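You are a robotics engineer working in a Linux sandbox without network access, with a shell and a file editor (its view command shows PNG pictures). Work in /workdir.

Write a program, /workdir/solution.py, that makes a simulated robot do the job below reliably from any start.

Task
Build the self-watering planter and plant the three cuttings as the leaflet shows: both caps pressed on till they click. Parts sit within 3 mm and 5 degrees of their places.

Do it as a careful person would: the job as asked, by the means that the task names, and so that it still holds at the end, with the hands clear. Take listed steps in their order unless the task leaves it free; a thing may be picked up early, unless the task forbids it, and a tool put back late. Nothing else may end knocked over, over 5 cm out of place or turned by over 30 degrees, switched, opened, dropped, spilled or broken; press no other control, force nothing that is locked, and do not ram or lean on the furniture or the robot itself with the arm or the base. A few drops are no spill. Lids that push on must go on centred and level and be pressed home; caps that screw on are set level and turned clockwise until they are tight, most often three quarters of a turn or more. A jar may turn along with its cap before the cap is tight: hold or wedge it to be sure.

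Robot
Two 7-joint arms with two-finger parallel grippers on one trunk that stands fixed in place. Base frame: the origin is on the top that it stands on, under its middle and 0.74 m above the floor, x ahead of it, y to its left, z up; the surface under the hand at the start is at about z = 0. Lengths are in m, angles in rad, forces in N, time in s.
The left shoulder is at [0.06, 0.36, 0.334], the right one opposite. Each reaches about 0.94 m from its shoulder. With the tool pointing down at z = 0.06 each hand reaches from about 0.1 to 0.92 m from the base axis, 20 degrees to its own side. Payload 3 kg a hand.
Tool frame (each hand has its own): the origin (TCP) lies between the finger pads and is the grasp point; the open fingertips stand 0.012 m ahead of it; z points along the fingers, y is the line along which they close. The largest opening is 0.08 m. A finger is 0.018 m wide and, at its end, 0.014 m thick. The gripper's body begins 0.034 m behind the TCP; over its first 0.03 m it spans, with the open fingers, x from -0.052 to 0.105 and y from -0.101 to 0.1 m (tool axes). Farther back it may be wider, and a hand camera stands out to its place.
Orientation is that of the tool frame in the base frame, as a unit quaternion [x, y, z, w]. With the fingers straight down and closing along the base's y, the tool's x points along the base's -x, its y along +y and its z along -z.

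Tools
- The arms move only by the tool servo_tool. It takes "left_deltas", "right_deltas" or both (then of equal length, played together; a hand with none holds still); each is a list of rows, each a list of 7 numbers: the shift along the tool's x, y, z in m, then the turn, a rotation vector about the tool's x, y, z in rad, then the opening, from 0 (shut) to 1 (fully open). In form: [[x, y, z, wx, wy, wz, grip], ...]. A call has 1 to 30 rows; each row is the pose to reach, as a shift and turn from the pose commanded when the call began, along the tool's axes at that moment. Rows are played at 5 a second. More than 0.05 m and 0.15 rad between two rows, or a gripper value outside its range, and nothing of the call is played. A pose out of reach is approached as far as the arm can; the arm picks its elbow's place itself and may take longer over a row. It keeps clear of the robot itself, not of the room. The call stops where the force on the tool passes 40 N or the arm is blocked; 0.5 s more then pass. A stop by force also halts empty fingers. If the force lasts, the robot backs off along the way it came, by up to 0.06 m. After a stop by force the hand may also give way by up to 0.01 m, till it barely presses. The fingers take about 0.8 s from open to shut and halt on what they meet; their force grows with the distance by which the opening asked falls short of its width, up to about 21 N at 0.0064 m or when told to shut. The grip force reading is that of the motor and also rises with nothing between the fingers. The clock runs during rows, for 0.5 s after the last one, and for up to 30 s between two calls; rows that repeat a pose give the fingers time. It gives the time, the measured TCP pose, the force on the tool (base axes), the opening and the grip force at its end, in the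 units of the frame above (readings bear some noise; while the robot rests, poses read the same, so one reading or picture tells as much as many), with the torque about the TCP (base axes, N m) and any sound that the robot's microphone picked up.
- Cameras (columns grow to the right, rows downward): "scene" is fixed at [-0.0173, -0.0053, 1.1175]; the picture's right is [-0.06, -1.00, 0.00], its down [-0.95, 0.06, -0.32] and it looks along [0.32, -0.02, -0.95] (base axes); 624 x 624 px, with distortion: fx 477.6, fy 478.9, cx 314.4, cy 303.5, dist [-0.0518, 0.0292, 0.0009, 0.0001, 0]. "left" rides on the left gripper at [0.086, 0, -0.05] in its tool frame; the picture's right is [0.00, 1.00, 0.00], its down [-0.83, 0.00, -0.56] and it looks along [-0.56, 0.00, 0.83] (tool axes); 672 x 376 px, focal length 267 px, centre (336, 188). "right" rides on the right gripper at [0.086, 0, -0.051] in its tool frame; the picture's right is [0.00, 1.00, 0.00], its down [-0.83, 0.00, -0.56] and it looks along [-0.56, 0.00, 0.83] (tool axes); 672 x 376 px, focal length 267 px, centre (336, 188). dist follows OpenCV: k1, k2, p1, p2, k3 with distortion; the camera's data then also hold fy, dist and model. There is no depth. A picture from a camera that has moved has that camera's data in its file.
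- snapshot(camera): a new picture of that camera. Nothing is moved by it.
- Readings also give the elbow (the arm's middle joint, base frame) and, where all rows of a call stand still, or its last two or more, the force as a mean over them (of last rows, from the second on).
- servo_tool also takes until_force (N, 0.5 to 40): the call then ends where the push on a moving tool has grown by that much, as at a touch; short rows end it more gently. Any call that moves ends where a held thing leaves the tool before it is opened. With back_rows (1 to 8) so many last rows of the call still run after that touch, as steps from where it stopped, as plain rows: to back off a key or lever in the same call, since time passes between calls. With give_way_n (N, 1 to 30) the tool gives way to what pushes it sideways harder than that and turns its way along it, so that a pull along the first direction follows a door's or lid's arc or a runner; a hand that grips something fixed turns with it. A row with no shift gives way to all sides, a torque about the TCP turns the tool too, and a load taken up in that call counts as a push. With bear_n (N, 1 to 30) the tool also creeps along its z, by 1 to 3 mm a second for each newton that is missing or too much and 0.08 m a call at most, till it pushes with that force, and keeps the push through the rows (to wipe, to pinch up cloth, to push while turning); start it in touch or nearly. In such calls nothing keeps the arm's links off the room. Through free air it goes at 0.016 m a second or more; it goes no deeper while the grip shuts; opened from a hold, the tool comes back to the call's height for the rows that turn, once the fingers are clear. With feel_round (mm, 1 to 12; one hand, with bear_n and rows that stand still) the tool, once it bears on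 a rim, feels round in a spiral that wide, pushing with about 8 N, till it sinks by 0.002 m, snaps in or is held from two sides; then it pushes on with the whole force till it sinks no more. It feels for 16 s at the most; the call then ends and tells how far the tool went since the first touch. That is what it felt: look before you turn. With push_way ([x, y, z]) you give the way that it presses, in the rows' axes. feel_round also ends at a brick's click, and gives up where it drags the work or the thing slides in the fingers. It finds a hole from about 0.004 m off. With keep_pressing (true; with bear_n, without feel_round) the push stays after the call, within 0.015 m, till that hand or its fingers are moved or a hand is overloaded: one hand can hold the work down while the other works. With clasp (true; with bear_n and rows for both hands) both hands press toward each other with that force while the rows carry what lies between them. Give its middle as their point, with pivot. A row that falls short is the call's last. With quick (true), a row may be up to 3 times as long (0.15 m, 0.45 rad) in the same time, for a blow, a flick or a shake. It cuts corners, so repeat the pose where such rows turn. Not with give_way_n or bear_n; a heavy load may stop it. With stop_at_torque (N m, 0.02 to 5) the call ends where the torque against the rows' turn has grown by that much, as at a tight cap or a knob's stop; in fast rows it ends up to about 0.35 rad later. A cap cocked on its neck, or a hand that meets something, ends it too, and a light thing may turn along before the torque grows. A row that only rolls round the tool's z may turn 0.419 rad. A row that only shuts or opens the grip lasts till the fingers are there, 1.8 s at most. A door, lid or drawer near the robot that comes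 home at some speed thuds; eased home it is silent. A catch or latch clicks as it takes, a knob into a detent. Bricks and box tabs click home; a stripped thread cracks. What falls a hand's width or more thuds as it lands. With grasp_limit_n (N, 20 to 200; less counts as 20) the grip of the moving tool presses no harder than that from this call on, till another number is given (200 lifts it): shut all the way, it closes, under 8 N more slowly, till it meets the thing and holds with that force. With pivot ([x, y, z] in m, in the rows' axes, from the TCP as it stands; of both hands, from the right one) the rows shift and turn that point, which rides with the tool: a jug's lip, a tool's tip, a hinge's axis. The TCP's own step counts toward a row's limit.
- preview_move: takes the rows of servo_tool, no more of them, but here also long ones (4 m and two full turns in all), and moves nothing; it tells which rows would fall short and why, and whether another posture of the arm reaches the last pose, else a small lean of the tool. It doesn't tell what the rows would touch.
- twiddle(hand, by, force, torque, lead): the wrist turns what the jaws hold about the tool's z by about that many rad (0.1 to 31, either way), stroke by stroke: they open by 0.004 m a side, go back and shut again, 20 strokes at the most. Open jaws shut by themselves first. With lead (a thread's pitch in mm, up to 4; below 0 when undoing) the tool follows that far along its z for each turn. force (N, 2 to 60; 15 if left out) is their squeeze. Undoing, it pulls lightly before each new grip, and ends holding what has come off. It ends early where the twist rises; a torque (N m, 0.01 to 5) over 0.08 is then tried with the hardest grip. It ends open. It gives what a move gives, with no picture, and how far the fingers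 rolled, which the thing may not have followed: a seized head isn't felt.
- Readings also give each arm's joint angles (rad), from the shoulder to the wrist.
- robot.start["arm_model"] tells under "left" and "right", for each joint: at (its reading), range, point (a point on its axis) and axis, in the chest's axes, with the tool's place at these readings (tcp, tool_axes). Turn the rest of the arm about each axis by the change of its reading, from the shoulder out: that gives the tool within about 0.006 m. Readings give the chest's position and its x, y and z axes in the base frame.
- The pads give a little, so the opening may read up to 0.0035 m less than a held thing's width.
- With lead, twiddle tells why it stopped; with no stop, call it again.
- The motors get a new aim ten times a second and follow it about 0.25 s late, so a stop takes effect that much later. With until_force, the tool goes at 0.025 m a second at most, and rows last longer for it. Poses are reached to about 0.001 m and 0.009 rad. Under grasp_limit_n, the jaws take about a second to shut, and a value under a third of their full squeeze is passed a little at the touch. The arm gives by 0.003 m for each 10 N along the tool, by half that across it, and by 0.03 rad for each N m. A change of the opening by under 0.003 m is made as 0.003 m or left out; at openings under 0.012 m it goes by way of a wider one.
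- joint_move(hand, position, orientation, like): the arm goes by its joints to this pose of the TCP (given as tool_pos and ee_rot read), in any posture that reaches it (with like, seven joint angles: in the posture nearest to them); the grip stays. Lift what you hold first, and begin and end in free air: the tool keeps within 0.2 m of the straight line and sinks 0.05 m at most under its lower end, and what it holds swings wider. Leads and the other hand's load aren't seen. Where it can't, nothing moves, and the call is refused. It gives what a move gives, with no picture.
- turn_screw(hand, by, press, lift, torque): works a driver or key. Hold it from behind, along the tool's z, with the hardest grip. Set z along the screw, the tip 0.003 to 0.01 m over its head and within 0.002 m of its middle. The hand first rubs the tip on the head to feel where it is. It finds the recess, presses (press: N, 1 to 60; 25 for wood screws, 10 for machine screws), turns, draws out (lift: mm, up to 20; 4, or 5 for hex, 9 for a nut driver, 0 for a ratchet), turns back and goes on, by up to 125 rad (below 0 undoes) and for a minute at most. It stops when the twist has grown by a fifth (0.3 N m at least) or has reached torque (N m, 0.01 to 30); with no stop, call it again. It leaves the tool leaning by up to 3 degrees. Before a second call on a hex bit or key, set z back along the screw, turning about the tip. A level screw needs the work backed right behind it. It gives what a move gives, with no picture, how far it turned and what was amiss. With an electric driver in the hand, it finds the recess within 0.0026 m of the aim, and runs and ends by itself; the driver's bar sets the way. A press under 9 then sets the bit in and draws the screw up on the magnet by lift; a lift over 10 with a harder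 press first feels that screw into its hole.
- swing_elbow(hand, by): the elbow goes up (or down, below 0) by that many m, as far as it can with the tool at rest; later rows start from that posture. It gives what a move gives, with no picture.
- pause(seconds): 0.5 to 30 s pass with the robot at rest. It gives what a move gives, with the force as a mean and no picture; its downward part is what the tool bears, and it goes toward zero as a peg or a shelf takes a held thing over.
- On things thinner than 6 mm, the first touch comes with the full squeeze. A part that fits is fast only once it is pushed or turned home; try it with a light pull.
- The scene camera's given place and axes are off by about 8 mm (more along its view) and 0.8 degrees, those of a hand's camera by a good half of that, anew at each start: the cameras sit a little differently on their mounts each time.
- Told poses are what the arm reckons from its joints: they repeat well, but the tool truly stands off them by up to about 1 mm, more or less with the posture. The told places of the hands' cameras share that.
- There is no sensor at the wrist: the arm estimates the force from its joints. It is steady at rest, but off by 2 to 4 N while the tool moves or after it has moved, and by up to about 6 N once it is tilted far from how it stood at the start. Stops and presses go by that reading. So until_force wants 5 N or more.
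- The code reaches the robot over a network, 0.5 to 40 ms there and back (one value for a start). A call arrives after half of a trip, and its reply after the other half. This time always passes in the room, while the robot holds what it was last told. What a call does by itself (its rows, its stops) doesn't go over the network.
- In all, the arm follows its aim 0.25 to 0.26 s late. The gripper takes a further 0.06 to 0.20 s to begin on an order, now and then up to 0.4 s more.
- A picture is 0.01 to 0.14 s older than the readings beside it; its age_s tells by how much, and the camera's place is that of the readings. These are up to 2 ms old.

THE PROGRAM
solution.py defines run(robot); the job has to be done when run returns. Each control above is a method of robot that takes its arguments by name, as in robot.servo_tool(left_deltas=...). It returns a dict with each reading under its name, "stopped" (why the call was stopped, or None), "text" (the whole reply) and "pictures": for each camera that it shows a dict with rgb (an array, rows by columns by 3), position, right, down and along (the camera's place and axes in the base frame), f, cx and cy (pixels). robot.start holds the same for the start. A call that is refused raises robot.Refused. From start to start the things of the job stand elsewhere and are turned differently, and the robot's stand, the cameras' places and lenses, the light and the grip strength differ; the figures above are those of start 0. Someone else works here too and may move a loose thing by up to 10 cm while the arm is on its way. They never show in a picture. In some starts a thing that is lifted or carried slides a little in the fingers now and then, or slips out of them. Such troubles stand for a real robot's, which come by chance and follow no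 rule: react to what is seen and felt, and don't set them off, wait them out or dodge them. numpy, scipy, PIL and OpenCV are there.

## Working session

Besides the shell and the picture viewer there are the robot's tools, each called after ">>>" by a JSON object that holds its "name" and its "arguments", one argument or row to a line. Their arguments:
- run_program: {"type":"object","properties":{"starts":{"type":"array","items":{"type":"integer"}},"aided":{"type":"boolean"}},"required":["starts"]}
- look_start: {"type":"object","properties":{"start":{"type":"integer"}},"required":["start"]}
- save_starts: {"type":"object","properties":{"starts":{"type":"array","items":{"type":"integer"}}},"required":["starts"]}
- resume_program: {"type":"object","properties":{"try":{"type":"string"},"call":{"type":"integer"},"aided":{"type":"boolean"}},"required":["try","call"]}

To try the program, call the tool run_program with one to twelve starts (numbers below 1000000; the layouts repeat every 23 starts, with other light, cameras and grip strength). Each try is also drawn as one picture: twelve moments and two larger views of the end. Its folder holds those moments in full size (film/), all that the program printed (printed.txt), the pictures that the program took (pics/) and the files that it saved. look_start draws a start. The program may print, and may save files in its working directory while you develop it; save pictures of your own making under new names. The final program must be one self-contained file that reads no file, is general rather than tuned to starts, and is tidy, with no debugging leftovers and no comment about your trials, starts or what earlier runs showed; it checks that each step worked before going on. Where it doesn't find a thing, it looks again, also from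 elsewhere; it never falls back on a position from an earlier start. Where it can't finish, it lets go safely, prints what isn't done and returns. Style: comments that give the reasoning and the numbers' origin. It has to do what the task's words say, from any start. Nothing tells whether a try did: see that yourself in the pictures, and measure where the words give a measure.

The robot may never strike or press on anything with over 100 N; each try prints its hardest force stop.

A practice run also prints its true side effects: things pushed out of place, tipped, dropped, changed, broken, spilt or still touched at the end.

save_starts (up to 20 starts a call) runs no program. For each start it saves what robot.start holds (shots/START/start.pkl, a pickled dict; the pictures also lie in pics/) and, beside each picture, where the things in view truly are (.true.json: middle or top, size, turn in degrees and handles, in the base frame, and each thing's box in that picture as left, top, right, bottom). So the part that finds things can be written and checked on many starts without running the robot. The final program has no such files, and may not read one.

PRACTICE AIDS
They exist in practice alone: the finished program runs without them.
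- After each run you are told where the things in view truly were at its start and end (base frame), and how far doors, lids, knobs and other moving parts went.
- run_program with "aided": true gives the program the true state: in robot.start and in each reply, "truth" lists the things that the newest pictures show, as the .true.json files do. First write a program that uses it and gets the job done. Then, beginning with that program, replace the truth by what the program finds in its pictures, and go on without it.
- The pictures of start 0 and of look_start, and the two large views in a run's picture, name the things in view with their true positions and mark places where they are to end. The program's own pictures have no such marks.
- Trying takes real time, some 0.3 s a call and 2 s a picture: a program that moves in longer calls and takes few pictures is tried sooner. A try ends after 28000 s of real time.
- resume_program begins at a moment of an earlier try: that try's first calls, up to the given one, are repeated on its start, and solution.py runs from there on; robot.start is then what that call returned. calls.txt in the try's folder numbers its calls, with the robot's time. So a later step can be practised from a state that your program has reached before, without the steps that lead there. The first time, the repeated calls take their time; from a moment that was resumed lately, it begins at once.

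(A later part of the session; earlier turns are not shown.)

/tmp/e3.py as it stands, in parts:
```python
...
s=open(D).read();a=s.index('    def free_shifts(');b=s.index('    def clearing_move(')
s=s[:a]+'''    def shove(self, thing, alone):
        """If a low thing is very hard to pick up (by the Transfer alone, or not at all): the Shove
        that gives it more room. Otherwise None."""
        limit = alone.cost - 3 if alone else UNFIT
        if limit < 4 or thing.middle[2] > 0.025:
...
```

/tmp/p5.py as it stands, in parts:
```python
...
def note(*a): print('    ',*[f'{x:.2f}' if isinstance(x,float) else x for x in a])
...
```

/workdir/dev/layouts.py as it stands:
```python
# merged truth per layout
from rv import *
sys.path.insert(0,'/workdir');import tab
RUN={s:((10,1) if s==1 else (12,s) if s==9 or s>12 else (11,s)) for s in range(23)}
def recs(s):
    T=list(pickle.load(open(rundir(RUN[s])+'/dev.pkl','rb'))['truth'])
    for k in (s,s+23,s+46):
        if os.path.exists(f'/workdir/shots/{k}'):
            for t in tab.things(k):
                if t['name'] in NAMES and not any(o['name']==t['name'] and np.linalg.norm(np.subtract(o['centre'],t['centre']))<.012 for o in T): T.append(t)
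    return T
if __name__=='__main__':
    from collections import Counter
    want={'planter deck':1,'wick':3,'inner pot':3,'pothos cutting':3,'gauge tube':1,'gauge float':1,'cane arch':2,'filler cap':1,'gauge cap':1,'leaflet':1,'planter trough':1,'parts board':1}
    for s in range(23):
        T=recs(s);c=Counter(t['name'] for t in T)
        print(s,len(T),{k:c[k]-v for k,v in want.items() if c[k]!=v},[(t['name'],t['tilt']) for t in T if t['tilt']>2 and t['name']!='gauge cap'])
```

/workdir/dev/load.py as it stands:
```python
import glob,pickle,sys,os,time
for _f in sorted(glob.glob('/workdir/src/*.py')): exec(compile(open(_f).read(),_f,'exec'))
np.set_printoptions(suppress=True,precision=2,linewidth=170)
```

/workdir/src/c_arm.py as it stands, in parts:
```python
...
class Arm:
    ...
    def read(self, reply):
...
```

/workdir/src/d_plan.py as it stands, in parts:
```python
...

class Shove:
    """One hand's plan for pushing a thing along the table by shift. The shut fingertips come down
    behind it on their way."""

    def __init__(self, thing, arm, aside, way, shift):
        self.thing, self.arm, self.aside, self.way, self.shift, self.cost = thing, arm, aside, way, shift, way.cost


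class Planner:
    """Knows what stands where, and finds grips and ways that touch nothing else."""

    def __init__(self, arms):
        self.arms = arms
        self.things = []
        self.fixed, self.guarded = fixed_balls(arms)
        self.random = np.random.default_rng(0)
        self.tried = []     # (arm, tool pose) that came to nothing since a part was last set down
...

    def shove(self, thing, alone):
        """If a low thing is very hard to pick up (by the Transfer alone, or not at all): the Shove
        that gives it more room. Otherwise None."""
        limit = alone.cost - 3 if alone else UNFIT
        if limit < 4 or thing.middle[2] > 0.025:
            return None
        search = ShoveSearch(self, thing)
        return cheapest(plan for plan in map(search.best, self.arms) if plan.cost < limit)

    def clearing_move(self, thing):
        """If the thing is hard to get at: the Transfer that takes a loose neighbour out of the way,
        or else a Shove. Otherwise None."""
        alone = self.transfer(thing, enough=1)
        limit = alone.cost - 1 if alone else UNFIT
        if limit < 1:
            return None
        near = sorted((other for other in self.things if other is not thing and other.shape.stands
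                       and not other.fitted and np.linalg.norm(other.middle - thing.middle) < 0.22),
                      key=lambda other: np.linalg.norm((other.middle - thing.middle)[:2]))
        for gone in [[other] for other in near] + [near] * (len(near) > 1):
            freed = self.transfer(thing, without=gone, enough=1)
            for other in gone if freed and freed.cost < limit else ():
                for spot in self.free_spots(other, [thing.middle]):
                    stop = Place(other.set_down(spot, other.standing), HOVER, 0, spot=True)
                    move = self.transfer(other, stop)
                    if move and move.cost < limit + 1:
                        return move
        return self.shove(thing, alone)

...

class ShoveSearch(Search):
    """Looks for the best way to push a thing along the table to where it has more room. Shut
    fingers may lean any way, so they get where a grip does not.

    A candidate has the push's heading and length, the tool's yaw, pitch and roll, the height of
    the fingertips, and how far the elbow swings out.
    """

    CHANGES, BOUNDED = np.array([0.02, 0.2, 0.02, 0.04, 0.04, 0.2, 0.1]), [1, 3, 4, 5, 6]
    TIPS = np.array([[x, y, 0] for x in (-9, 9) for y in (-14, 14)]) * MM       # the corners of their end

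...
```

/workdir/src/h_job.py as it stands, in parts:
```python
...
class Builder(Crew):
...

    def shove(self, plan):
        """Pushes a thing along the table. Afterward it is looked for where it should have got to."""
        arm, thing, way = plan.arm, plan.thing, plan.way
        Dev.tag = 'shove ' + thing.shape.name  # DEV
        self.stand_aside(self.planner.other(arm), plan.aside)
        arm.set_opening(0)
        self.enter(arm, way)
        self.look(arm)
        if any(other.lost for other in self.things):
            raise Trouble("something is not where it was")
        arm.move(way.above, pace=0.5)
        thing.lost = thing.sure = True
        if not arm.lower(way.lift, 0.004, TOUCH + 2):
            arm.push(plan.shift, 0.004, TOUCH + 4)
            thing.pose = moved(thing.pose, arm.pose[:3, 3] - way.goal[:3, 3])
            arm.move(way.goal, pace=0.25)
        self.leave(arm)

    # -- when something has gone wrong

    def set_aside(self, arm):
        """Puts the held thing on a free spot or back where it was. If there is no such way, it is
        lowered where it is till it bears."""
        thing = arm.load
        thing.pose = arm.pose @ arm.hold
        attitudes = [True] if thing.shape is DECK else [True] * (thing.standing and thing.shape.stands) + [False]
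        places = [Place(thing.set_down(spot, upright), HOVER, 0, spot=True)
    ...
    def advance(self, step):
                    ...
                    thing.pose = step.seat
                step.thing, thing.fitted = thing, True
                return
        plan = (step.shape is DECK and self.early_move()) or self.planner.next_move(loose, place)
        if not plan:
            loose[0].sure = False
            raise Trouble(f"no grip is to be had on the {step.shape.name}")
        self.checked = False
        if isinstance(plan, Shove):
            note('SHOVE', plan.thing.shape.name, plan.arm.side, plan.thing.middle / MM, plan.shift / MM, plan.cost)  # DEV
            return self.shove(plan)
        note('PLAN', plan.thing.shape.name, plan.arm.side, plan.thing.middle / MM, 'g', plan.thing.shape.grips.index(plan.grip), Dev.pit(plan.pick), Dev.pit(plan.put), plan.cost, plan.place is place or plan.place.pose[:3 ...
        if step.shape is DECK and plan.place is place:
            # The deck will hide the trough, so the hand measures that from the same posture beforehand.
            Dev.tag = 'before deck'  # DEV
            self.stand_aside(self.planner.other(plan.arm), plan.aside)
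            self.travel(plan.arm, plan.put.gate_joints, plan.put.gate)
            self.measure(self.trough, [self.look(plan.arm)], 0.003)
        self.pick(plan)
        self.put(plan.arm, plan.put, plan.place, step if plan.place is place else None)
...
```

```bash
cd /workdir && cat src/g_crew.py; cat dev/why2.py; cat /tmp/t5.py
```

```text
# ----------------------------------------------------------------------------- moving and looking

# Large things are looked for first: once on the map, they explain what they hide.
THINGS = [TROUGH, BOARD, DECK, LEAFLET, *[ARCH] * 2, *[POT] * 3, TUBE, FLOAT, FILLER_CAP,
          *[CUTTING] * 3, *[WICK] * 3, GAUGE_CAP]
SAFE_HEIGHT = 0.2       # the hands stay over the tallest part (an arch, 0.18) while one is lost
# Views of the trough from above and from four sides: the camera's place from the trough's middle,
# and the tool's yaw and pitch in degrees. They are for the left hand; the right one mirrors them.
TROUGH_VIEWS = [(0, 0, 0.32, 0, 34), (-0.1, -0.05, 0.3, 0, 8), (0, -0.13, 0.3, 50, 15),
                (0, 0.13, 0.3, -50, 15), (0.09, 0, 0.33, 0, 50)]


def borne_out(support, colour):
    """Whether a thing is there, by the shares of its edges and its colour that are seen. Shadows
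    may take half of the edges away, and glare much of the colour."""
    return support > 0.25 and colour > 0.12 and support + 0.5 * colour > 0.55


class Crew:
    """The two arms at work: they travel, look, and keep the planner's map up to date."""

    def __init__(self, robot):
        self.robot = robot
        self.arms = [Arm(robot, "left"), Arm(robot, "right")]
        self.planner = Planner(self.arms)
        self.random = self.planner.random
        self.planner.things = self.things = [Thing(shape, pose_of(-UP)) for shape in THINGS]
        self.trough = self.things[0]
        for thing in self.things:
            thing.lost, thing.sure = True, False

    def others(self, thing=None):
        """The things, besides this one, that rest in known places."""
        return [other for other in self.things if not (other is thing or other.held or other.lost)]

    def travel(self, arm, joints, pose=None):
        """Through free air to this posture, in which the tool has this pose."""
        route = RouteSearch(self.planner, arm, joints).best()
        if route is None:
            Dev.noway(self, arm, joints)  # DEV
            raise NoWay(f"the {arm.side} arm finds no free way")
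        arm.follow(route)
        if pose is not None: note('  arrived', len(route), (arm.pose - pose)[:3, 3] / MM, gap_between(arm.pose, pose)[1] / DEG)  # DEV
        if pose is not None:
            arm.move(pose)

    def stand_aside(self, arm, joints):
        if np.abs(arm.joints - joints).max() > 0.15:
            self.travel(arm, joints)

    def rise(self, arm, height):
        """Brings the TCP up to this height, as straight as the room allows."""
        pose = moved(arm.aim, (height - arm.aim[2, 3]) * UP)
        joints, reached = arm.solve(pose, arm.joints)
        if height > arm.aim[2, 3] + 0.01 and reached[0] and (arm.slack(joints) > LEAST_SLACK).all():
            if self.planner.spare(arm, joints, arm.width, self.planner.room(), self.planner.other(arm).joints).min() > 0:
                with suppress(Trouble):
                    self.travel(arm, joints[0], pose)

    # -- taking pictures

    def look(self, arm):
        """A new view. Things that it shows to be gone from their places are marked as lost. The
        small parts in the planter go where that goes."""
        picture = self.robot.snapshot(camera=arm.side)["pictures"][arm.side]
        arm.note_mount(picture)
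        other = self.planner.other(arm)
        balls = np.vstack([self.planner.fixed, np.c_[arm.link_balls(arm.joints)[1][0], Arm.BALLS][:8],
                           np.c_[other.link_balls(other.joints)[1][0], Arm.BALLS]])
        view = View(arm, picture, balls, arm.load)
        for thing in self.others():
            thing.lost = thing.sure and (thing.shape.large or not thing.fitted) and view.misses(thing)
            if thing.lost: note('  MISSED', thing.shape.name, thing.middle / MM, Dev.err(thing))  # DEV
        return view

    def look_from(self, arms, cameras, costs=0.0):
        """The view from the best of these poses that one of the arms gets to, in a list; an empty
        one if none does. The poses have the camera's position and the tool's axes."""
        room, plans = self.planner.room(), []
        for arm in arms:
            tools = cameras @ pose_of(-arm.mount[:3, 3])
            aside = self.planner.rest(self.planner.other(arm), tools[:1, :3, 3])
            more, joints = self.planner.path_costs(arm, [tools], 0.0, arm.width + 0.01, room, aside)
            if any(thing.lost for thing in self.things):
                more += UNFIT * (hand_to_table(moved(tools, -SAFE_HEIGHT * UP), arm.width) < 0)
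            # Short ways are better, and so is a way for which the other arm need not move.
            more += (costs + 0.15 * np.abs(joints - arm.joints).max(1)
                     + min(np.abs(self.planner.other(arm).joints - aside).max(), 1.5))
            plans += [(more[k], arm, aside, joints[k], tools[k]) for k in np.argsort(more)[:2] if more[k] < UNFIT]
        for _, arm, aside, joints, pose in sorted(plans, key=lambda plan: plan[0]):
            note('  view cost', _)  # DEV
            try:
                self.stand_aside(self.planner.other(arm), aside)
                self.travel(arm, joints, pose)
                return [self.look(arm)]
            except Trouble as trouble:
                note('  view failed', trouble)  # DEV
                self.planner.tried.append((arm, pose))
        note('  no view', cameras[0, :3, 3] / MM)  # DEV
        return []

    def look_at(self, target, offset, thing=None):
        """A view of the target, where the thing is, from about this far off it (see look_from)."""
        count = 500
        strays = self.random.normal(size=(count, 3)) * np.linspace(0, 0.4, count)[:, None]
        sights = strays * np.linalg.norm(offset) - offset
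        # The fingers fill the picture's foot, so the target is kept toward its head.
        yaws, nods = self.random.uniform([-np.pi, -0.4], [np.pi, 0.15], (count, 2)).T
        ahead, aside, up = (unit(sights)[:, None] @ turns_about(2, yaws)[:, :3, :3])[:, 0].T
        pitches = CAMERA_LEAN - np.arctan2(ahead, -up) + nods
        lines = target - np.linspace(0.15, 1, 18)[:, None] * sights[:, None]
        hidden = self.planner.load_gaps(lines, self.planner.room([thing])) < 0.01
        costs = 10 * np.sum(strays ** 2, 1) + (aside / 0.5) ** 4 + 0.5 * pitches ** 2 + 5 * hidden
        return self.look_from(self.arms, moved(turns_about(2, yaws) @ turns_about(1, pitches + np.pi), target - sights), costs)

    def look_round(self, target, radius, height, count, thing=None):
        """Views of the target from so many places on a circle over it."""
        offsets = placed(turn(z=self.random.uniform(0, 2 * np.pi)), ring(radius, height * UP, count))
        return [view for offset in offsets for view in self.look_at(target, offset, thing)]

    def sweep(self):
        """Views of the whole table, each time from other places. One takes in about 0.4 x 0.7 m."""
        xs, ys = (np.linspace(low + 0.1, high - 0.1, count) for (low, high), count in zip(self.planner.table.T, (3, 5)))
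        return [view for k, y in enumerate(ys) for x in xs[::1 - 2 * (k % 2)]
                for view in self.look_round(np.array([x, y, 0.02]), 0.1, 0.33, 1)]

    # -- the map

    def survey(self):
        """Photographs the table, calibrates the cameras and looks for all things."""
        def rows(arm, ys):
            """The near row looks back to the robot's feet, the far one out to the table's edge."""
            poses = [tool_pose([x, y * np.sign(arm.base[1]), 0.45], 0, pitch * DEG) for k, y in enumerate(ys)
                     for x, pitch in ((0.47, 20), (0.33, 45))[::1 - 2 * (k % 2)]]
            return [view for pose in poses for view in self.look_from([arm], pose[None])]

        Dev.tag = 'survey'  # DEV
        for arm in self.arms:
            self.rise(arm, 0.4)
        views = []
        for arm in self.arms:
            own = rows(arm, (0.38, 0.12))
            set_gains(arm, own)
            views += own
        # Walls may stand close behind the table, and 0.15 m from its ends.
        self.planner.table = table_edges(views)
        self.planner.fence = self.planner.table + [[-0.35, -0.15], [0.025, 0.15]]
        for arm in self.arms[::-1]:
            outer = abs(self.planner.table[int(arm.base[1] > 0), 1]) - 0.08
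            views += rows(arm, [min(outer, 0.64)] * bool(outer > 0.48))
        self.planner.table = table_edges(views)
        note('table', self.planner.table.ravel() / MM)  # DEV

        # Turned end for end, three of the trough's four rings would still fit: 0.76 of its edges.
        for least in (0.85, 0.8, 0.6):
            evidence = Evidence(views, TROUGH.colour, [], self.planner.table, self.planner.table, 0.07)
            for self.trough.pose, _ in list(search(TROUGH, evidence, self.random))[:1]:
                Dev.tag = 'calib'  # DEV
                close = [view for arm in self.arms for side in np.sign(arm.base[1:2])
                         for x, y, z, yaw, pitch in TROUGH_VIEWS for view in self.look_from([arm], tool_pose(
                             self.trough.pose[:3, 3] + [x, side * y, z], side * yaw * DEG, pitch * DEG)[None])]
                support = calibrate(self.trough, close)
                note('calib', support, [a.camera_error[:3, 3] / MM for a in self.arms], self.trough.pose[:3, 3] / MM)  # DEV
                if support > least:
                    self.trough.lost, self.trough.sure, self.trough.fitted = False, True, True
                    return self.find_lost(views + close, self.planner.table)
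            views += self.sweep()
        raise DeadEnd("the trough is not to be found")

    def shift(self, thing, pose):
        """Gives a thing its new pose. All that is fitted in the planter goes along with the trough
        or the deck."""
        change = pose @ inverse(thing.pose)
        for other in self.things:
            if other is thing or (other.fitted and thing.fitted and thing.shape.large):
                other.pose, other.lost, other.sure = change @ other.pose, False, True

    def find_lost(self, views, area):
        for thing in self.things:
            found = thing.lost and find(thing.shape, views, self.others(thing), self.planner.table, area, self.random)
            if found:
                self.shift(thing, found.pose)
                thing.sure, thing.set_here = found.sure, False
            if found is not False and found is not np.False_: note('find', thing.shape.name, found and (found.middle / MM).round(), found and found.sure, Dev.top(), found and Dev.err(thing))  # DEV

    def inspect(self, thing):
        """Measures a thing anew in close views from all sides. If it is not there, it is lost."""
        Dev.tag = 'inspect ' + thing.shape.name  # DEV
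        distance = 0.09 + thing.shape.extent
        views = self.look_round(thing.middle, 0.75 * distance, distance, 5, thing)
        for side in (-1, 1) if thing.shape is GAUGE_CAP and abs(thing.pose[2, 2]) < 0.5 else ():     # into its ends
            views += self.look_at(thing.middle, 0.13 * side * thing.pose[:3, 2] + 0.11 * UP, thing)
        area = thing.middle[:2] + np.array([[-1], [1]]) * (thing.shape.extent + 0.03)
        likely = thing.pose if thing.set_here or thing.fitted else None
        found = find(thing.shape, views, self.others(thing), self.planner.table, area, self.random, likely)
        thing.lost = not found
        if found:
            self.shift(thing, found.pose)
        note('inspect', thing.shape.name, len(views), found and (found.middle / MM).round(), Dev.top(), Dev.err(thing))  # DEV

    def update_map(self):
        """Finds what is lost: round the place where it surely was, or else all over the table.
        Then takes a close look at what has been seen only vaguely."""
        sweeps = 0
        for _ in range(3 * len(self.things)):
            lost = [thing for thing in self.things if thing.lost]
            vague = [thing for thing in self.things if not thing.sure]
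            if not lost and not vague:
                return
            if not lost:
                self.inspect(vague[0])
                continue
            for arm in self.arms:
                self.rise(arm, SAFE_HEIGHT + 0.06)
            if lost[0].sure:
                Dev.tag = 'near ' + lost[0].shape.name  # DEV
                lost[0].sure, spot = False, lost[0].middle * [1, 1, 0] + 0.02 * UP
                area = spot[:2] + np.array([[-1], [1]]) * (lost[0].shape.extent + 0.2)
                self.find_lost(self.look_round(spot, 0.13, 0.3, 4, lost[0]), area)
            elif sweeps < 3:
                Dev.tag = 'sweep'  # DEV
                sweeps += 1
                self.find_lost(self.sweep(), self.planner.table)
            else:
                break
        raise DeadEnd(f"the {(lost + vague)[0].shape.name} is not to be found")

    def measure(self, thing, views, slide):
        """Fits a thing that rests where it is to the views: it may have slid by about slide, and
        turned accordingly. False if they show that it is not there."""
        spin = slide / max(thing.shape.extent, 0.02) * bool(thing.shape.turns or thing.shape.large or not thing.standing)
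        trial, others = Thing(thing.shape, thing.pose), self.others(thing)
        # Its height is known, but the camera's only to about 0.7 mm.
        support, count = align(trial, views, others, [slide, slide, 0.0007, 0, 0, spin], 0.002 + 1.5 * slide)
        colour = colour_shown(trial, views, others)
        note('  measure', thing.shape.name, support, count, colour, (trial.pose - thing.pose)[:3, 3] / MM, 'err', Dev.err(trial))  # DEV
        if count >= 20 and borne_out(support, colour):
            self.shift(thing, moved(trial.pose, (thing.pose - trial.pose)[2, 3] * UP))
        return count < 20 or borne_out(support, colour)
from offline import *
NM='hand link self j1 j2 j3 j4 j5 j6 j7'.split()
def explain(P,m):
    out=[]
    room=P.room([m.thing])
    for way,op in zip((m.pick,m.put),m.grip.openings):
        q=way.gate_joints;sh=[]
        for pose in way.steps()[::-1]:
            q=m.arm.solve(pose,q)[0][0]
            sh.append(np.r_[P.spare(m.arm,q[None],op,room,m.aside)[0]/MM,(m.arm.slack(q)-LEAST_SLACK)*100])
        sh=np.array(sh);out.append(' '.join(f'{n}={sh[:,k].min():.0f}@{sh[:,k].argmin()}' for k,n in enumerate(NM) if sh[:,k].min()<20)+f' q={q.round(1)}')
    return ' | '.join(out)
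if __name__=='__main__':
  for a in sys.argv[1:]:
    s,x,y=map(int,a.split(','));P=world(s);t=min(P.things,key=lambda t:np.linalg.norm(t.middle[:2]-np.array([x,y])*MM))
    for k in range(6):
        t0=time.time();m=P.transfer(t);print(a,t.shape.name,desc(m),m and (m.aside[0].round(2),explain(P,m).split('|')[0]),f'{time.time()-t0:.1f}s',flush=True)
from offline import *
import re
P=world(1);L,R=P.arms
out=pickle.load(open('/workdir/runs/023_start1/probe.pkl','rb'))
BX='tipA tipB rootA rootB body back cam stalk handle'.split()
# hand surface points
def hand_pts(w):
    pts=[];ids=[]
    for k,(lo,hi) in enumerate(zip(*hand_boxes(w))):
        g=np.stack(np.meshgrid(*[np.linspace(a,b,max(int((b-a)/.004),2)) for a,b in zip(lo,hi)],indexing='ij'),-1).reshape(-1,3)
        g=g[(np.isclose(g,lo)|np.isclose(g,hi)).any(1)];pts.append(g);ids+=[k]*len(g)
    return np.vstack(pts),np.array(ids)
HP,ID=hand_pts(.08);D=[]
for o in out:
    m=re.search(r'fall short: row (\d+).*?\(row \d+: (.*?); short by ([\d.]+) m and ([\d.]+)',o['text'])
    if not m or int(m[1])<=5: continue
    row=int(m[1])-1;pose=o['path'][row];pr=o['path'][row-1];sb=float(m[3])
    if float(m[4])>.03 or sb>.012: continue
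    b=moved(pose,unit(pr[:3,3]-pose[:3,3])*sb)
    pts=placed(b,HP)-L.base;r=np.hypot(*pts[:,:2].T);ok=pts[:,2]<.15
    if 'body' in m[2] and ok.any():
        k=np.flatnonzero(ok)[r[ok].argmin()];D.append((np.degrees(np.arctan2(pts[k,1],pts[k,0])),r[k]*1e3,pts[k,2]*1e3,BX[ID[k]],HP[k]*1e3,b))
pickle.dump(D,open('/tmp/D.pkl','wb'))
print(len(D))
for d in sorted(D,key=lambda d:d[0]): print(f'{d[0]:.0f}d r{d[1]:.0f} z{d[2]:.0f} {d[3]}',end=' | ')
```

```bash
cd /workdir && export OMP_NUM_THREADS=1 && ./py /tmp/t5.py; echo; grep -n "PLAN\|TROUBLE\|STOP\|SHORT" runs/024_start24/log.txt | cut -c1-330 | head -30; cat dev/offline.py; cat dev/shorts.py
```

```text
101
-91d r95 z139 handle | -71d r97 z106 body | -71d r103 z142 rootA | -71d r100 z150 body | -67d r102 z97 cam | -66d r106 z36 tipA | -65d r107 z53 body | -65d r95 z134 cam | -65d r96 z126 cam | -64d r97 z115 cam | -62d r106 z127 body | -62d r97 z118 cam | -62d r104 z90 back | -61d r94 z120 body | -60d r101 z89 cam | -59d r96 z120 cam | -57d r96 z98 body | -55d r146 z67 handle | -54d r93 z134 cam | -54d r101 z142 body | -53d r99 z68 body | -53d r98 z112 cam | -52d r98 z69 body | -52d r104 z88 back | -51d r103 z69 body | -51d r95 z131 cam | -50d r67 z143 handle | -50d r96 z69 body | -49d r103 z67 body | -49d r104 z140 handle | -48d r101 z148 body | -48d r101 z51 body | -47d r105 z150 tipB | -47d r104 z148 back | -47d r98 z126 body | -46d r68 z149 handle | -46d r98 z69 body | -42d r93 z139 cam | -42d r94 z135 cam | -42d r100 z149 cam | -41d r101 z49 body | -40d r91 z137 handle | -39d r105 z138 tipB | -39d r100 z125 cam | -39d r102 z73 cam | -39d r107 z147 tipA | -38d r99 z139 body | -38d r102 z139 body | -38d r103 z88 back | -37d r99 z69 body | -37d r93 z131 cam | -37d r93 z135 cam | -36d r82 z146 handle | -36d r107 z112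 body | -36d r63 z142 handle | -36d r99 z102 cam | -35d r97 z117 body | -34d r104 z119 tipB | -34d r66 z147 handle | -33d r100 z120 body | -33d r105 z132 tipA | -32d r104 z96 back | -32d r105 z74 tipA | -31d r93 z135 cam | -31d r100 z84 body | -31d r102 z76 cam | -30d r84 z73 handle | -30d r94 z141 cam | -29d r96 z68 body | -29d r98 z51 body | -29d r93 z137 cam | -29d r107 z107 body | -28d r105 z112 cam | -28d r107 z98 body | -28d r98 z136 body | -27d r104 z132 tipB | -26d r95 z147 cam | -26d r104 z108 tipB | -26d r102 z104 cam | -25d r104 z84 body | -24d r97 z68 body | -23d r98 z67 body | -21d r98 z85 cam | -21d r104 z93 back | -20d r81 z148 cam | -17d r100 z121 cam | -16d r100 z90 cam | -15d r103 z134 tipA | -14d r101 z103 cam | -13d r99 z106 body | -12d r102 z51 tipB | -10d r100 z64 body | -8d r96 z118 body | -8d r93 z121 body | -0d r96 z132 cam | 1d r93 z80 body | 3d r96 z127 body | 3d r93 z111 body | 8d r91 z139 body | 12d r94 z146 body | 13d r90 z139 body | 
167:[437s #295] PLAN wick right [ 411.1 -323.6   18. ] g 0 p7y-44 p7y65 0.13 True
186:[517s #329] PLAN wick left [ 153.2 -205.8   18. ] g 0 p-19y-132 p-19y174 1.82 True
205:[584s #365] PLAN wick right [157.6 268.2  18. ] g 0 p-30y176 p-30y161 4.06 True
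228:[674s #406] PLAN filler cap right [178.9 372.1  10. ] g 0 p-27y169 p-27y151 15.11 [ 561. -190.    0.]
232:[707s #412] SHORT 1, -1.862] right_elbow: [0.1729, -0.075, 0.4459] right hand out of reach, approached as far as the arm can: row 2 (row 2: the arm would meet the other arm; short by 0.007 m and 0.0 rad) right joints a
233:[707s #412] TROUBLE the right hand was stopped: out of reach
234:[708s #413] PLAN deck left [371.7 605.7  18. ] g 0 p28y165 p28y-0 0.20 True
257:[757s #445] STOP servo_tool stopped in row 3 (left hand): it sank and bears again, or is held from two sides; the commanded pose is now the measured one
261:[764s #450] TROUBLE no grip is to be had on the filler cap
308:[911s #539] TROUBLE no grip is to be had on the filler cap
321:[976s #566] TROUBLE no grip is to be had on the filler cap
334:[1053s #600] TROUBLE no grip is to be had on the filler cap
346:[1123s #631] TROUBLE no grip is to be had on the filler cap
360:[1180s #655] TROUBLE no grip is to be had on the filler cap
364:[1223s #662] SHORT , -2.827] right_elbow: [0.1478, -0.1449, 0.5639] right hand out of reach, approached as far as the arm can: row 12 (row 12: the arm would meet the robot's body; short by 0.006 m and 0.017 rad) right j
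379:[1269s #695] TROUBLE no grip is to be had on the filler cap
401:    note('TROUBLE', trouble); Dev.trouble()  # DEV
from layouts import *
class FR: pass
def world(s):
    T=[thing_of(t) for t in recs(s)]
    has=lambda sh:[t for t in T if t.shape is sh]
    A=has(ARCH)
    if not has(BOARD):
        p=A[0].pose.copy();p[:3,3]=(A[0].pose[:3,3]+A[1].pose[:3,3])/2*[1,1,0];T.append(Thing(BOARD,p@pose_of([0,-.085,0])))
    yt=round((has(BOARD)[0].pose[1,3]+.345)/.1)*.1
    if not has(TROUGH): T.append(Thing(TROUGH,pose_of([.245 if s==9 else .295,yt,0])@turn(z=-90*DEG)))
    if not has(LEAFLET): T.append(Thing(LEAFLET,pose_of([.665,yt-.03,0])@turn(z=-90*DEG)))
    r=FR();r.start=pickle.load(open(f'/workdir/shots/{s}/start.pkl','rb'))
    arms=[Arm(r,'left'),Arm(r,'right')];P=Planner(arms);P.things=T
    P.table=np.array([[-.1,yt-.645],[.727 if s==9 else .777,yt+.665]]);P.fence=P.table+[[-.35,-.15],[.025,.15]]
    for a in arms:a.joints=P.rest(a)
    return P
def pit(w): return round(np.degrees(np.arccos(-w.goal[2,2]))*np.sign(w.goal[2,0]+1e-9))
def desc(m): return m and f"{m.arm.side[0]}{pit(m.pick)}/{pit(m.put)}g{m.thing.shape.grips.index(m.grip)}={m.cost:.1f}"
if __name__=='__main__':
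  for a in sys.argv[1:]:
    s,x,y=map(int,a.split(','));P=world(s);t=min(P.things,key=lambda t:np.linalg.norm(t.middle[:2]-np.array([x,y])*MM));out=[]
    for k in range(3): t0=time.time();m=P.transfer(t);out+=[desc(m),f'{time.time()-t0:.1f}s']
    print(a,t.shape.name,*out,flush=True)
from offline import *
import re,glob
P=world(1)
BX='tipA tipB rootA rootB body back cam stalk handle'.split()
def gaps(A,q,qo,width=.05):
    O=P.other(A);poses,balls=A.link_balls(q);ob=np.c_[O.link_balls(qo)[1][0],Arm.BALLS]
    k=P.arms.index(A);G=P.guarded;own=G[11*k:11*k+11];oth=G[11*(1-k):11*(1-k)+11];out=[]
    for nm,allb in (('ownbase',own[own[:,2]<.12]),('owncol',np.vstack([own[own[:,2]>.12],np.c_[balls[0,:4],Arm.BALLS[:4]]])),('obase',oth[oth[:,2]<.12]),('omov',np.vstack([oth[oth[:,2]>.12],ob])),('post',P.fixed[22:])):
        loc=(allb[:,:3]-poses[0,:3,3])@poses[0,:3,:3]
        g=np.array([box_distance(lo,hi,*loc.T)-allb[:,3] for lo,hi in zip(*hand_boxes(width))]+list(cdist(balls[0,4:],allb[:,:3])-allb[:,3]-Arm.BALLS[4:,None]))
        if nm=='owncol': g[9:13]=9
        i,j=np.unravel_index(g.argmin(),g.shape)
        if g.min()<.07: out.append(f"{nm}:{(BX+[f'b{i}' for i in range(4,16)])[i]}@{allb[j,2]:.2f}={g.min()*1e3:.0f}")
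    return ' '.join(out)
if __name__=='__main__':
  for f in sorted(glob.glob('/workdir/runs/02[1-9]*/log.txt')):
    ev=[(int(m[1]),m[2],m[3]) for m in re.finditer(r'#(\d+)\] SHORT.*?(left|right) hand out of reach.*?(short by.*|$)',open(f).read(),re.M)]
    if not ev: continue
    try: d=pickle.load(open(f.replace('log.txt','dev.pkl'),'rb'));C={c[0]:c for c in d['calls']}
    except Exception: print(f[14:28],len(ev),'no calls');continue
    for n,side,txt in ev:
        o=C[n][3];k=side=='right'
        print(f[14:28],n,side,np.round(o[2+3*k],2),np.round(o[3*k],1),gaps(P.arms[k],np.array(o[3*k]),np.array(o[3-3*k])),txt[:30])
```

```bash
cd /workdir && export OMP_NUM_THREADS=1 && ./py dev/shorts.py | cut -c1-220; sed -n 226,234p runs/024_start24/log.txt | cut -c1-700; ./py dev/why2.py 1,179,372
```

```text
021_start9/log 377 right [ 0.19 -0.25  0.11] [ 0.3 -0.1 -0.1  3.   0.6  1.1  0.3] ownbase:body@0.11=21 owncol:body@0.15=35 short by 0.011 m and 0.017 rad
022_start1/log 488 left [0.17 0.29 0.09] [ 0.8  0.1  0.1  2.9 -0.2  1.1 -0. ] ownbase:tipB@0.11=19 owncol:cam@0.22=43 short by 0.005 m and 0.017 rad
022_start10/lo 343 left [0.26 0.18 0.15] [-0.2 -0.7  1.1  3.  -2.2 -0.2 -0. ] ownbase:handle@0.11=67 owncol:b13@0.33=7 short by 0.006 m and 0.017 rad
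022_start10/lo 366 left [0.32 0.17 0.17] [ 0.2 -0.4  0.4  3.  -1.6  0.2 -0.6] owncol:b9@0.33=20 short by 0.014 m and 0.087 rad
024_start24/lo 412 right [0.19 0.37 0.08] [ 1.1  1.   0.2  1.3  0.3  1.  -1.9] obase:back@0.11=25 omov:b10@0.33=20 short by 0.007 m and 0.0 rad) 
024_start24/lo 662 right [0.23 0.24 0.11] [ 1.1  0.5  0.2  1.9 -0.2  0.7 -2.8] obase:body@0.11=24 omov:body@0.15=43 short by 0.006 m and 0.017 rad
024_start30/lo 341 left [ 0.16 -0.27  0.09] [ 1.2  0.6  0.1  1.8  0.6  0.8 -2.1] obase:tipA@0.06=26 omov:back@0.15=46 short by 0.008 m and 0.0 rad) 
024_start30/lo 347 left [ 0.16 -0.27  0.09] [ 1.3  0.6  0.   1.8  0.6  0.9 -2.2] obase:tipA@0.06=21 omov:back@0.15=44 short by 0.003 m and 0.0 rad) 
024_start30/lo 353 left [ 0.16 -0.26  0.09] [ 1.1  0.6  0.2  1.8  0.5  0.8 -2. ] obase:tipA@0.06=25 omov:back@0.15=45 short by 0.006 m and 0.0 rad) 
024_start32/lo 270 left [ 0.1  -0.24  0.09] [ 1.5  0.5  0.1  2.2  1.1  0.2 -1.5] obase:back@0.11=27 omov:back@0.15=44 post:b7@0.43=47 short by 0.006 m and 0.0 rad) 
024_start32/lo 279 left [ 0.1  -0.24  0.08] [ 1.4  0.5  0.1  2.2  1.1  0.2 -1.6] obase:back@0.11=25 omov:back@0.15=44 post:b7@0.43=47 short by 0.004 m and 0.0 rad) 
[673s #405]   sits wick 0.93 80 0.94923824 [-0.2  0.7  0.3] 0.03 err [-1.1  0.3  0.3] tilt 0.0/0
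[673s #405]   TRUE ([0.287, 0.135, 0.026], [0.008, 0.044], 0, -37.0)
[674s #406] PLAN filler cap right [178.9 372.1  10. ] g 0 p-27y169 p-27y151 15.11 [ 561. -190.    0.]
[705s #409]   arrived 1 [ 0.3 -0.3 -0.5] 0.37
[706s #411]   measure filler cap 0.96 47 0.96196955 [-1.   0.4 -0. ] err [-1.1  0.5 -0. ] tilt 0.0/0
[706s #411]   measure filler cap 0.96 47 0.96177304 [-0.1  0.  -0.1] err [-1.2  0.5 -0.1] tilt 0.0/0
[707s #412] SHORT 1, -1.862] right_elbow: [0.1729, -0.075, 0.4459] right hand out of reach, approached as far as the arm can: row 2 (row 2: the arm would meet the other arm; short by 0.007 m and 0.0 rad) right joints a
[707s #412] TROUBLE the right hand was stopped: out of reach
[708s #413] PLAN deck left [371.7 605.7  18. ] g 0 p28y165 p28y-0 0.20 True
1,179,372 filler cap r-29/-29g0=15.9 (np.float64(0.7), 'hand=0@3 self=-10@3 q=[ 0.8  1.3  0.8  1.2 -0.3  0.9 -1.6] ') 4.3s
1,179,372 filler cap r-28/-28g0=15.8 (np.float64(0.7), 'hand=0@3 self=-10@3 q=[ 0.7  1.4  0.9  1.2 -0.5  1.  -1.5] ') 4.1s
1,179,372 filler cap None None 3.3s
1,179,372 filler cap r-27/-27g0=15.6 (np.float64(0.7), 'hand=0@3 self=-10@3 q=[ 1.2  1.1  0.2  1.2  0.3  0.9 -1.9] ') 4.0s
1,179,372 filler cap r-24/-24g0=17.1 (np.float64(0.7), 'hand=0@4 self=-11@3 q=[ 1.   1.1  0.4  1.2  0.   0.9 -1.7] ') 4.0s
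1,179,372 filler cap r-29/-29g0=15.3 (np.float64(0.7), 'hand=0@3 self=-10@3 q=[ 1.2  1.1  0.2  1.2  0.4  1.  -1.9] ') 3.8s
```

```bash
cd /workdir && ls dev; cat build; cat dev/r_run.py; cat dev/hooks.py; ls dev/r_*; sed -n 405,414p runs/024_start24/calls.txt | cut -c1-200
```

```text
base.py
cal8.pkl
cal8b.pkl
closeup.py
colstat.py
crops.py
e1.py
e2.py
e3.py
e4.py
e5.py
ed.py
fit_leaf.py
hooks.py
kin.py
layouts.py
leafvol.py
lg
load.py
m1.py
m2.py
m3.py
m4.py
m5.py
m6.py
mon.sh
mont.py
offjob.py
offline.py
old_g_crew.txt
old_h_job.txt
oldviews.py
r_map.py
r_probe.py
r_run.py
r_survey.py
rv.py
shorts.py
show.py
slides.py
study.py
t1.py
t2.py
t_cal.py
t_cal2.py
t_cal3.py
t_find.py
t_find0.py
t_fing.py
t_ghost.py
t_mouth.py
t_mouth0.py
t_mouth2.py
trace.py
truth.py
vis0.py
why.py
why2.py
#!/bin/bash
# ./build            final solution.py
# ./build dev/x.py   sources + dev hooks + that runner
cd /workdir
if [ -z "$1" ]; then cat src/*.py | sed '/# DEV$/d' > solution.py; else cat src/*.py dev/truth.py dev/hooks.py "$@" > solution.py; fi
python3 -c "import ast;ast.parse(open('solution.py').read())" && wc -l solution.py
_run = run
def run(robot):
    t0 = time.process_time()
    try: _run(Spy(robot))
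    except Exception: note(traceback.format_exc()); print(Dev.lines[-1][-900:])
    note('cpu', time.process_time() - t0, 'MB', Dev.mem()); dump()


# ---- dev hooks
import pickle, time, traceback
np.set_printoptions(suppress=True, precision=1, linewidth=170)
class Dev:
    truth = []; views = []; lines = []; robot = None; tag = ''; last = None; t = 0
def note(*a):
    Dev.lines.append(f'[{Dev.t:.0f}s #{Dev.robot.n}] ' + ' '.join(f'{x:.2f}' if isinstance(x, float) else str(x) for x in a))
def absorb(reply):
    for t in reply.get('truth') or []:
        if t['name'] in NAMES:
            n = thing_of(t); n.rec = t
            Dev.truth = [o for o in Dev.truth if not (o.shape is n.shape and np.linalg.norm(o.middle - n.middle) < .012)] + [n]
class Spy:
    def __init__(s, r): s.r = r; s.start = r.start; s.Refused = r.Refused; s.n = 0; Dev.robot = s; absorb(r.start)
    def __getattr__(s, name):
        def call(**k):
            s.n += 1
            if s.n > Dev.most_calls: raise RuntimeError('dev cap on calls')
            try: o = getattr(s.r, name)(**k)
            except s.r.Refused as e:
                note('REFUSED', name, str(e)[:160]); raise
            Dev.t = o.get('time_s', Dev.t)
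            if name == 'snapshot': Dev.last = o; absorb(o)
            if o.get('stopped') and 'until_force' not in k: note('STOP', name, o['stopped'][:140])
            if name != 'preview_move' and 'out of reach' in o['text']: note('SHORT', o['text'][o['text'].index('out of reach') - 60:][:200].replace('\n', ' '))
            if 'heard' in o['text']: note('SOUND', name, o['text'][o['text'].index('heard'):][:80].replace('\n', ' '))
            Dev.calls.append((s.n, name, {a: b for a, b in k.items() if 'deltas' not in a}, [o.get(x + y) for x in ('left', 'right') for y in ('_joint angles', '_force', '_tool_pos')]))
            return o
        return call
_view_init = View.__init__
def _spy_view(self, arm, picture, balls, held=None):
    _view_init(self, arm, picture, balls, held)
    self.n = Dev.robot.n; self.truth = Dev.last.get('truth')
    Dev.views.append(dict(n=self.n, side=arm.side, pic={k: v for k, v in picture.items() if k != 'rgb'}, pose=arm.pose.copy(), width=arm.width, balls=balls.astype(np.float32), truth=self.truth, tag=Dev.tag,
                          held=held and held.shape.name, hold=arm.hold.copy(), mount=arm.mount.copy(), err=arm.camera_error.copy(), gains=arm.gains.copy(), things=[(t.shape.name, t.pose.copy(), t.fitted, t.held) for t in getattr(Dev, 'things', lambda: [])() if not t.lost]))
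View.__init__ = _spy_view
def dump():
    pickle.dump(dict(calls=Dev.calls, views=Dev.views, noways=Dev.noways, truth=[t.rec for t in Dev.truth]), open('dev.pkl', 'wb'))
    open('log.txt', 'w').write('\n'.join(Dev.lines) + '\n')
def _near(thing):
    c = [thing_of(t) for t in (Dev.last.get('truth') or []) if NAMES.get(t['name']) is thing.shape]; r = [t for t in (Dev.last.get('truth') or []) if NAMES.get(t['name']) is thing.shape]
    if not c: return None, None
    k = int(np.argmin([np.linalg.norm(t.middle - thing.middle) for t in c])); return c[k], r[k]
def _err(thing):
    t, r = _near(thing)
    return None if t is None else f"{(thing.middle - t.middle) / MM} tilt {tilt_of(thing.pose) / DEG:.1f}/{r['tilt']}" + (f" yaw {yaw_of(thing.pose) / DEG:.1f}/{r['yaw']}" if thing.shape.turns else '')
def _rec(thing):
    t, r = _near(thing)
    return r and (r['centre'], r['foot_top_z'], r['tilt'], r['yaw'])
Dev.err = _err; Dev.rec = _rec
Dev.pit = lambda w: f"p{np.degrees(np.arctan2(np.hypot(*w.goal[:2, 2]) * np.sign(w.goal[2, 0]), -w.goal[2, 2])):.0f}y{np.degrees(np.arctan2(-w.goal[0, 1], w.goal[1, 1])):.0f}"
Dev.top = lambda: ' '.join('%.2f/%.2f@%d,%d,%d/%d' % l for l in sorted(find.log, reverse=True)[:2])
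def _noway(c, arm, joints):
    note('NOWAY', arm.side, arm.joints, joints); Dev.noways.append(dict(side=arm.side, goal=joints, joints=[a.joints for a in c.arms], width=arm.width, fence=c.planner.fence, hold=arm.hold, things=[(t.shape.name, t.pose.copy(), t.held) for t in c.things]))
Dev.noway = _noway; Dev.noways = []
import resource
Dev.mem = lambda: resource.getrusage(resource.RUSAGE_SELF).ru_maxrss // 1024
Dev.most_calls = 1700; Dev.troubles = 0
def _trouble():
    Dev.troubles += 1
    if Dev.troubles > 7: raise RuntimeError('dev cap on troubles')
Dev.trouble = _trouble
Dev.calls = []
dev/r_map.py
dev/r_probe.py
dev/r_run.py
dev/r_survey.py
405 674.5 s servo_tool
406 700.4 s joint_move
407 702.7 s servo_tool
408 704.8 s joint_move
409 705.9 s servo_tool
410 706.0 s snapshot
411 707.0 s servo_tool
412 708.3 s servo_tool
413 712.4 s joint_move
414 714.0 s joint_move
```

```bash
cd /workdir && cp -r src bak/src_0650_shove && cat dev/ed.py && cat dev/r_probe.py && cat > /tmp/e1.py <<'EOF'
from ed import *
import re
def cut(fn, a, b):
    p='/workdir/src/'+fn; s=open(p).read(); i=s.index(a); j=s.index(b,i) if b else len(s)
    open(p,'w').write(s[:i]+s[j:])
cut('d_plan.py','class Shove:','class Planner:')
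cut('d_plan.py','    def shove(self, thing, alone):','    def clearing_move')
cut('d_plan.py','\n\nclass ShoveSearch(Search):',None)
cut('h_job.py','    def shove(self, plan):','    # -- when something has gone wrong')
cut('h_job.py','        if isinstance(plan, Shove):',"        note('PLAN'")
EOF
./py /tmp/e1.py; grep -n -i "shove" src/*.py; ls bak; diff <(sed -n '/def clearing_move/,/def next_move/p' bak/src_0540/d_plan.py) <(sed -n '/def clearing_move/,/def next_move/p' src/d_plan.py)
```

```text
import re
def sub(fn, a, b, n=1):
    s=open(fn).read(); assert s.count(a)>=1, (fn,a); assert n!=1 or s.count(a)==1, ('multi',fn,a); open(fn,'w').write(s.replace(a,b))


def run(robot):
    import pickle
    arms = [Arm(robot, 'left'), Arm(robot, 'right')]; P = Planner(arms); L, R = arms
    rng = np.random.default_rng(1); out = []
    P.fence = np.array([[-1, -1], [1, 1.]])
    def go(arm, q): arm.follow([q])
    R.move(moved(R.aim, (0.4 - R.aim[2, 3]) * UP))
    for bearing in (0.0, -1.05):
        go(L, L.posture(pose_of(L.base) @ turn(z=bearing) @ tool_pose([0.3, 0, 0.72]))[0][0])
        go(R, R.posture(tool_pose([0.38, 0.1, 0.33]))[0][0])
        n = 0
        while n < 150:
            b = rng.uniform(-1.7, 0.3); z = rng.choice([0.015, 0.03, rng.uniform(0.04, 0.25)])
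            way = np.array([np.cos(b), np.sin(b), 0]); rot = tool_pose([0, 0, 0], rng.uniform(-np.pi, np.pi), rng.uniform(-0.9, 0.9))
            rs = np.arange(0.42, 0.06, -0.003); poses = np.array([moved(rot, L.base + r * way + z * UP) for r in rs])
            q, ok = R.posture(poses)
            sp = P.spare(R, q, R.width, P.room(), L.joints)[:, 2]
            if not (sp < 0.015).any(): continue
            k = int(np.argmax(sp < 0.015))
            if k < 1 or k + 24 > len(rs) or not ok[:k + 24].all() or (R.slack(q[k:k + 24]) < LEAST_SLACK * 1.5).any() or hand_to_table(poses[k:k + 1], R.width)[0] < 0: continue
            path = [R.forward(x)[0][0] for x in np.linspace(R.joints, q[0], 5)[1:]] + list(poses[k - 1:k + 24])
            if P.spare(R, np.linspace(R.joints, q[0], 10), R.width, P.room(), L.joints)[:, 2].min() < 0.01: continue
            try: o = robot.preview_move(**R.rows(path))
            except robot.Refused as e: o = dict(text='REFUSED ' + str(e))
            out.append(dict(L=L.joints, path=np.array(path), q=q[k - 1:k + 24], sp=sp[k - 1:k + 24], text=o['text'], width=R.width)); n += 1
    pickle.dump(out, open('probe.pkl', 'wb'))
    for o in out[:3]: print(o['text'][:700])
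src/d_plan.py:346:        or else a Shove. Otherwise None."""
src/d_plan.py:362:        return self.shove(thing, alone)
src/d_plan.py:366:        or Shove that takes it to a freer spot now. Otherwise None."""
src/d_plan.py:371:        shove = self.shove(thing, now)
src/d_plan.py:372:        if shove or not now or (later and now.cost > later.cost - 0.5):
src/d_plan.py:373:            return shove
src/d_plan.py:377:        """The next Transfer or Shove toward getting one of the things into the place, or None."""
src_0030
src_0115
src_0310
src_0400
src_0540
src_0650_shove
2,3c2,3
<         """If a loose neighbour makes the thing hard to get at: the Transfer that takes that one
<         out of the way. Otherwise None."""
---
>         """If the thing is hard to get at: the Transfer that takes a loose neighbour out of the way,
>         or else a Shove. Otherwise None."""
15c15
<                     stop = Place(other.set_down(spot, other.standing), HOVER, 0)
---
>                     stop = Place(other.set_down(spot, other.standing), HOVER, 0, spot=True)
19c19
<         return None
---
>         return self.shove(thing, alone)
23c23
<         that takes it to a free spot now. Otherwise None."""
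---
>         or Shove that takes it to a freer spot now. Otherwise None."""
28,29c28,30
<         if not now or (later and now.cost > later.cost - 0.5):
<             return None
---
>         shove = self.shove(thing, now)
>         if shove or not now or (later and now.cost > later.cost - 0.5):
>             return shove
```

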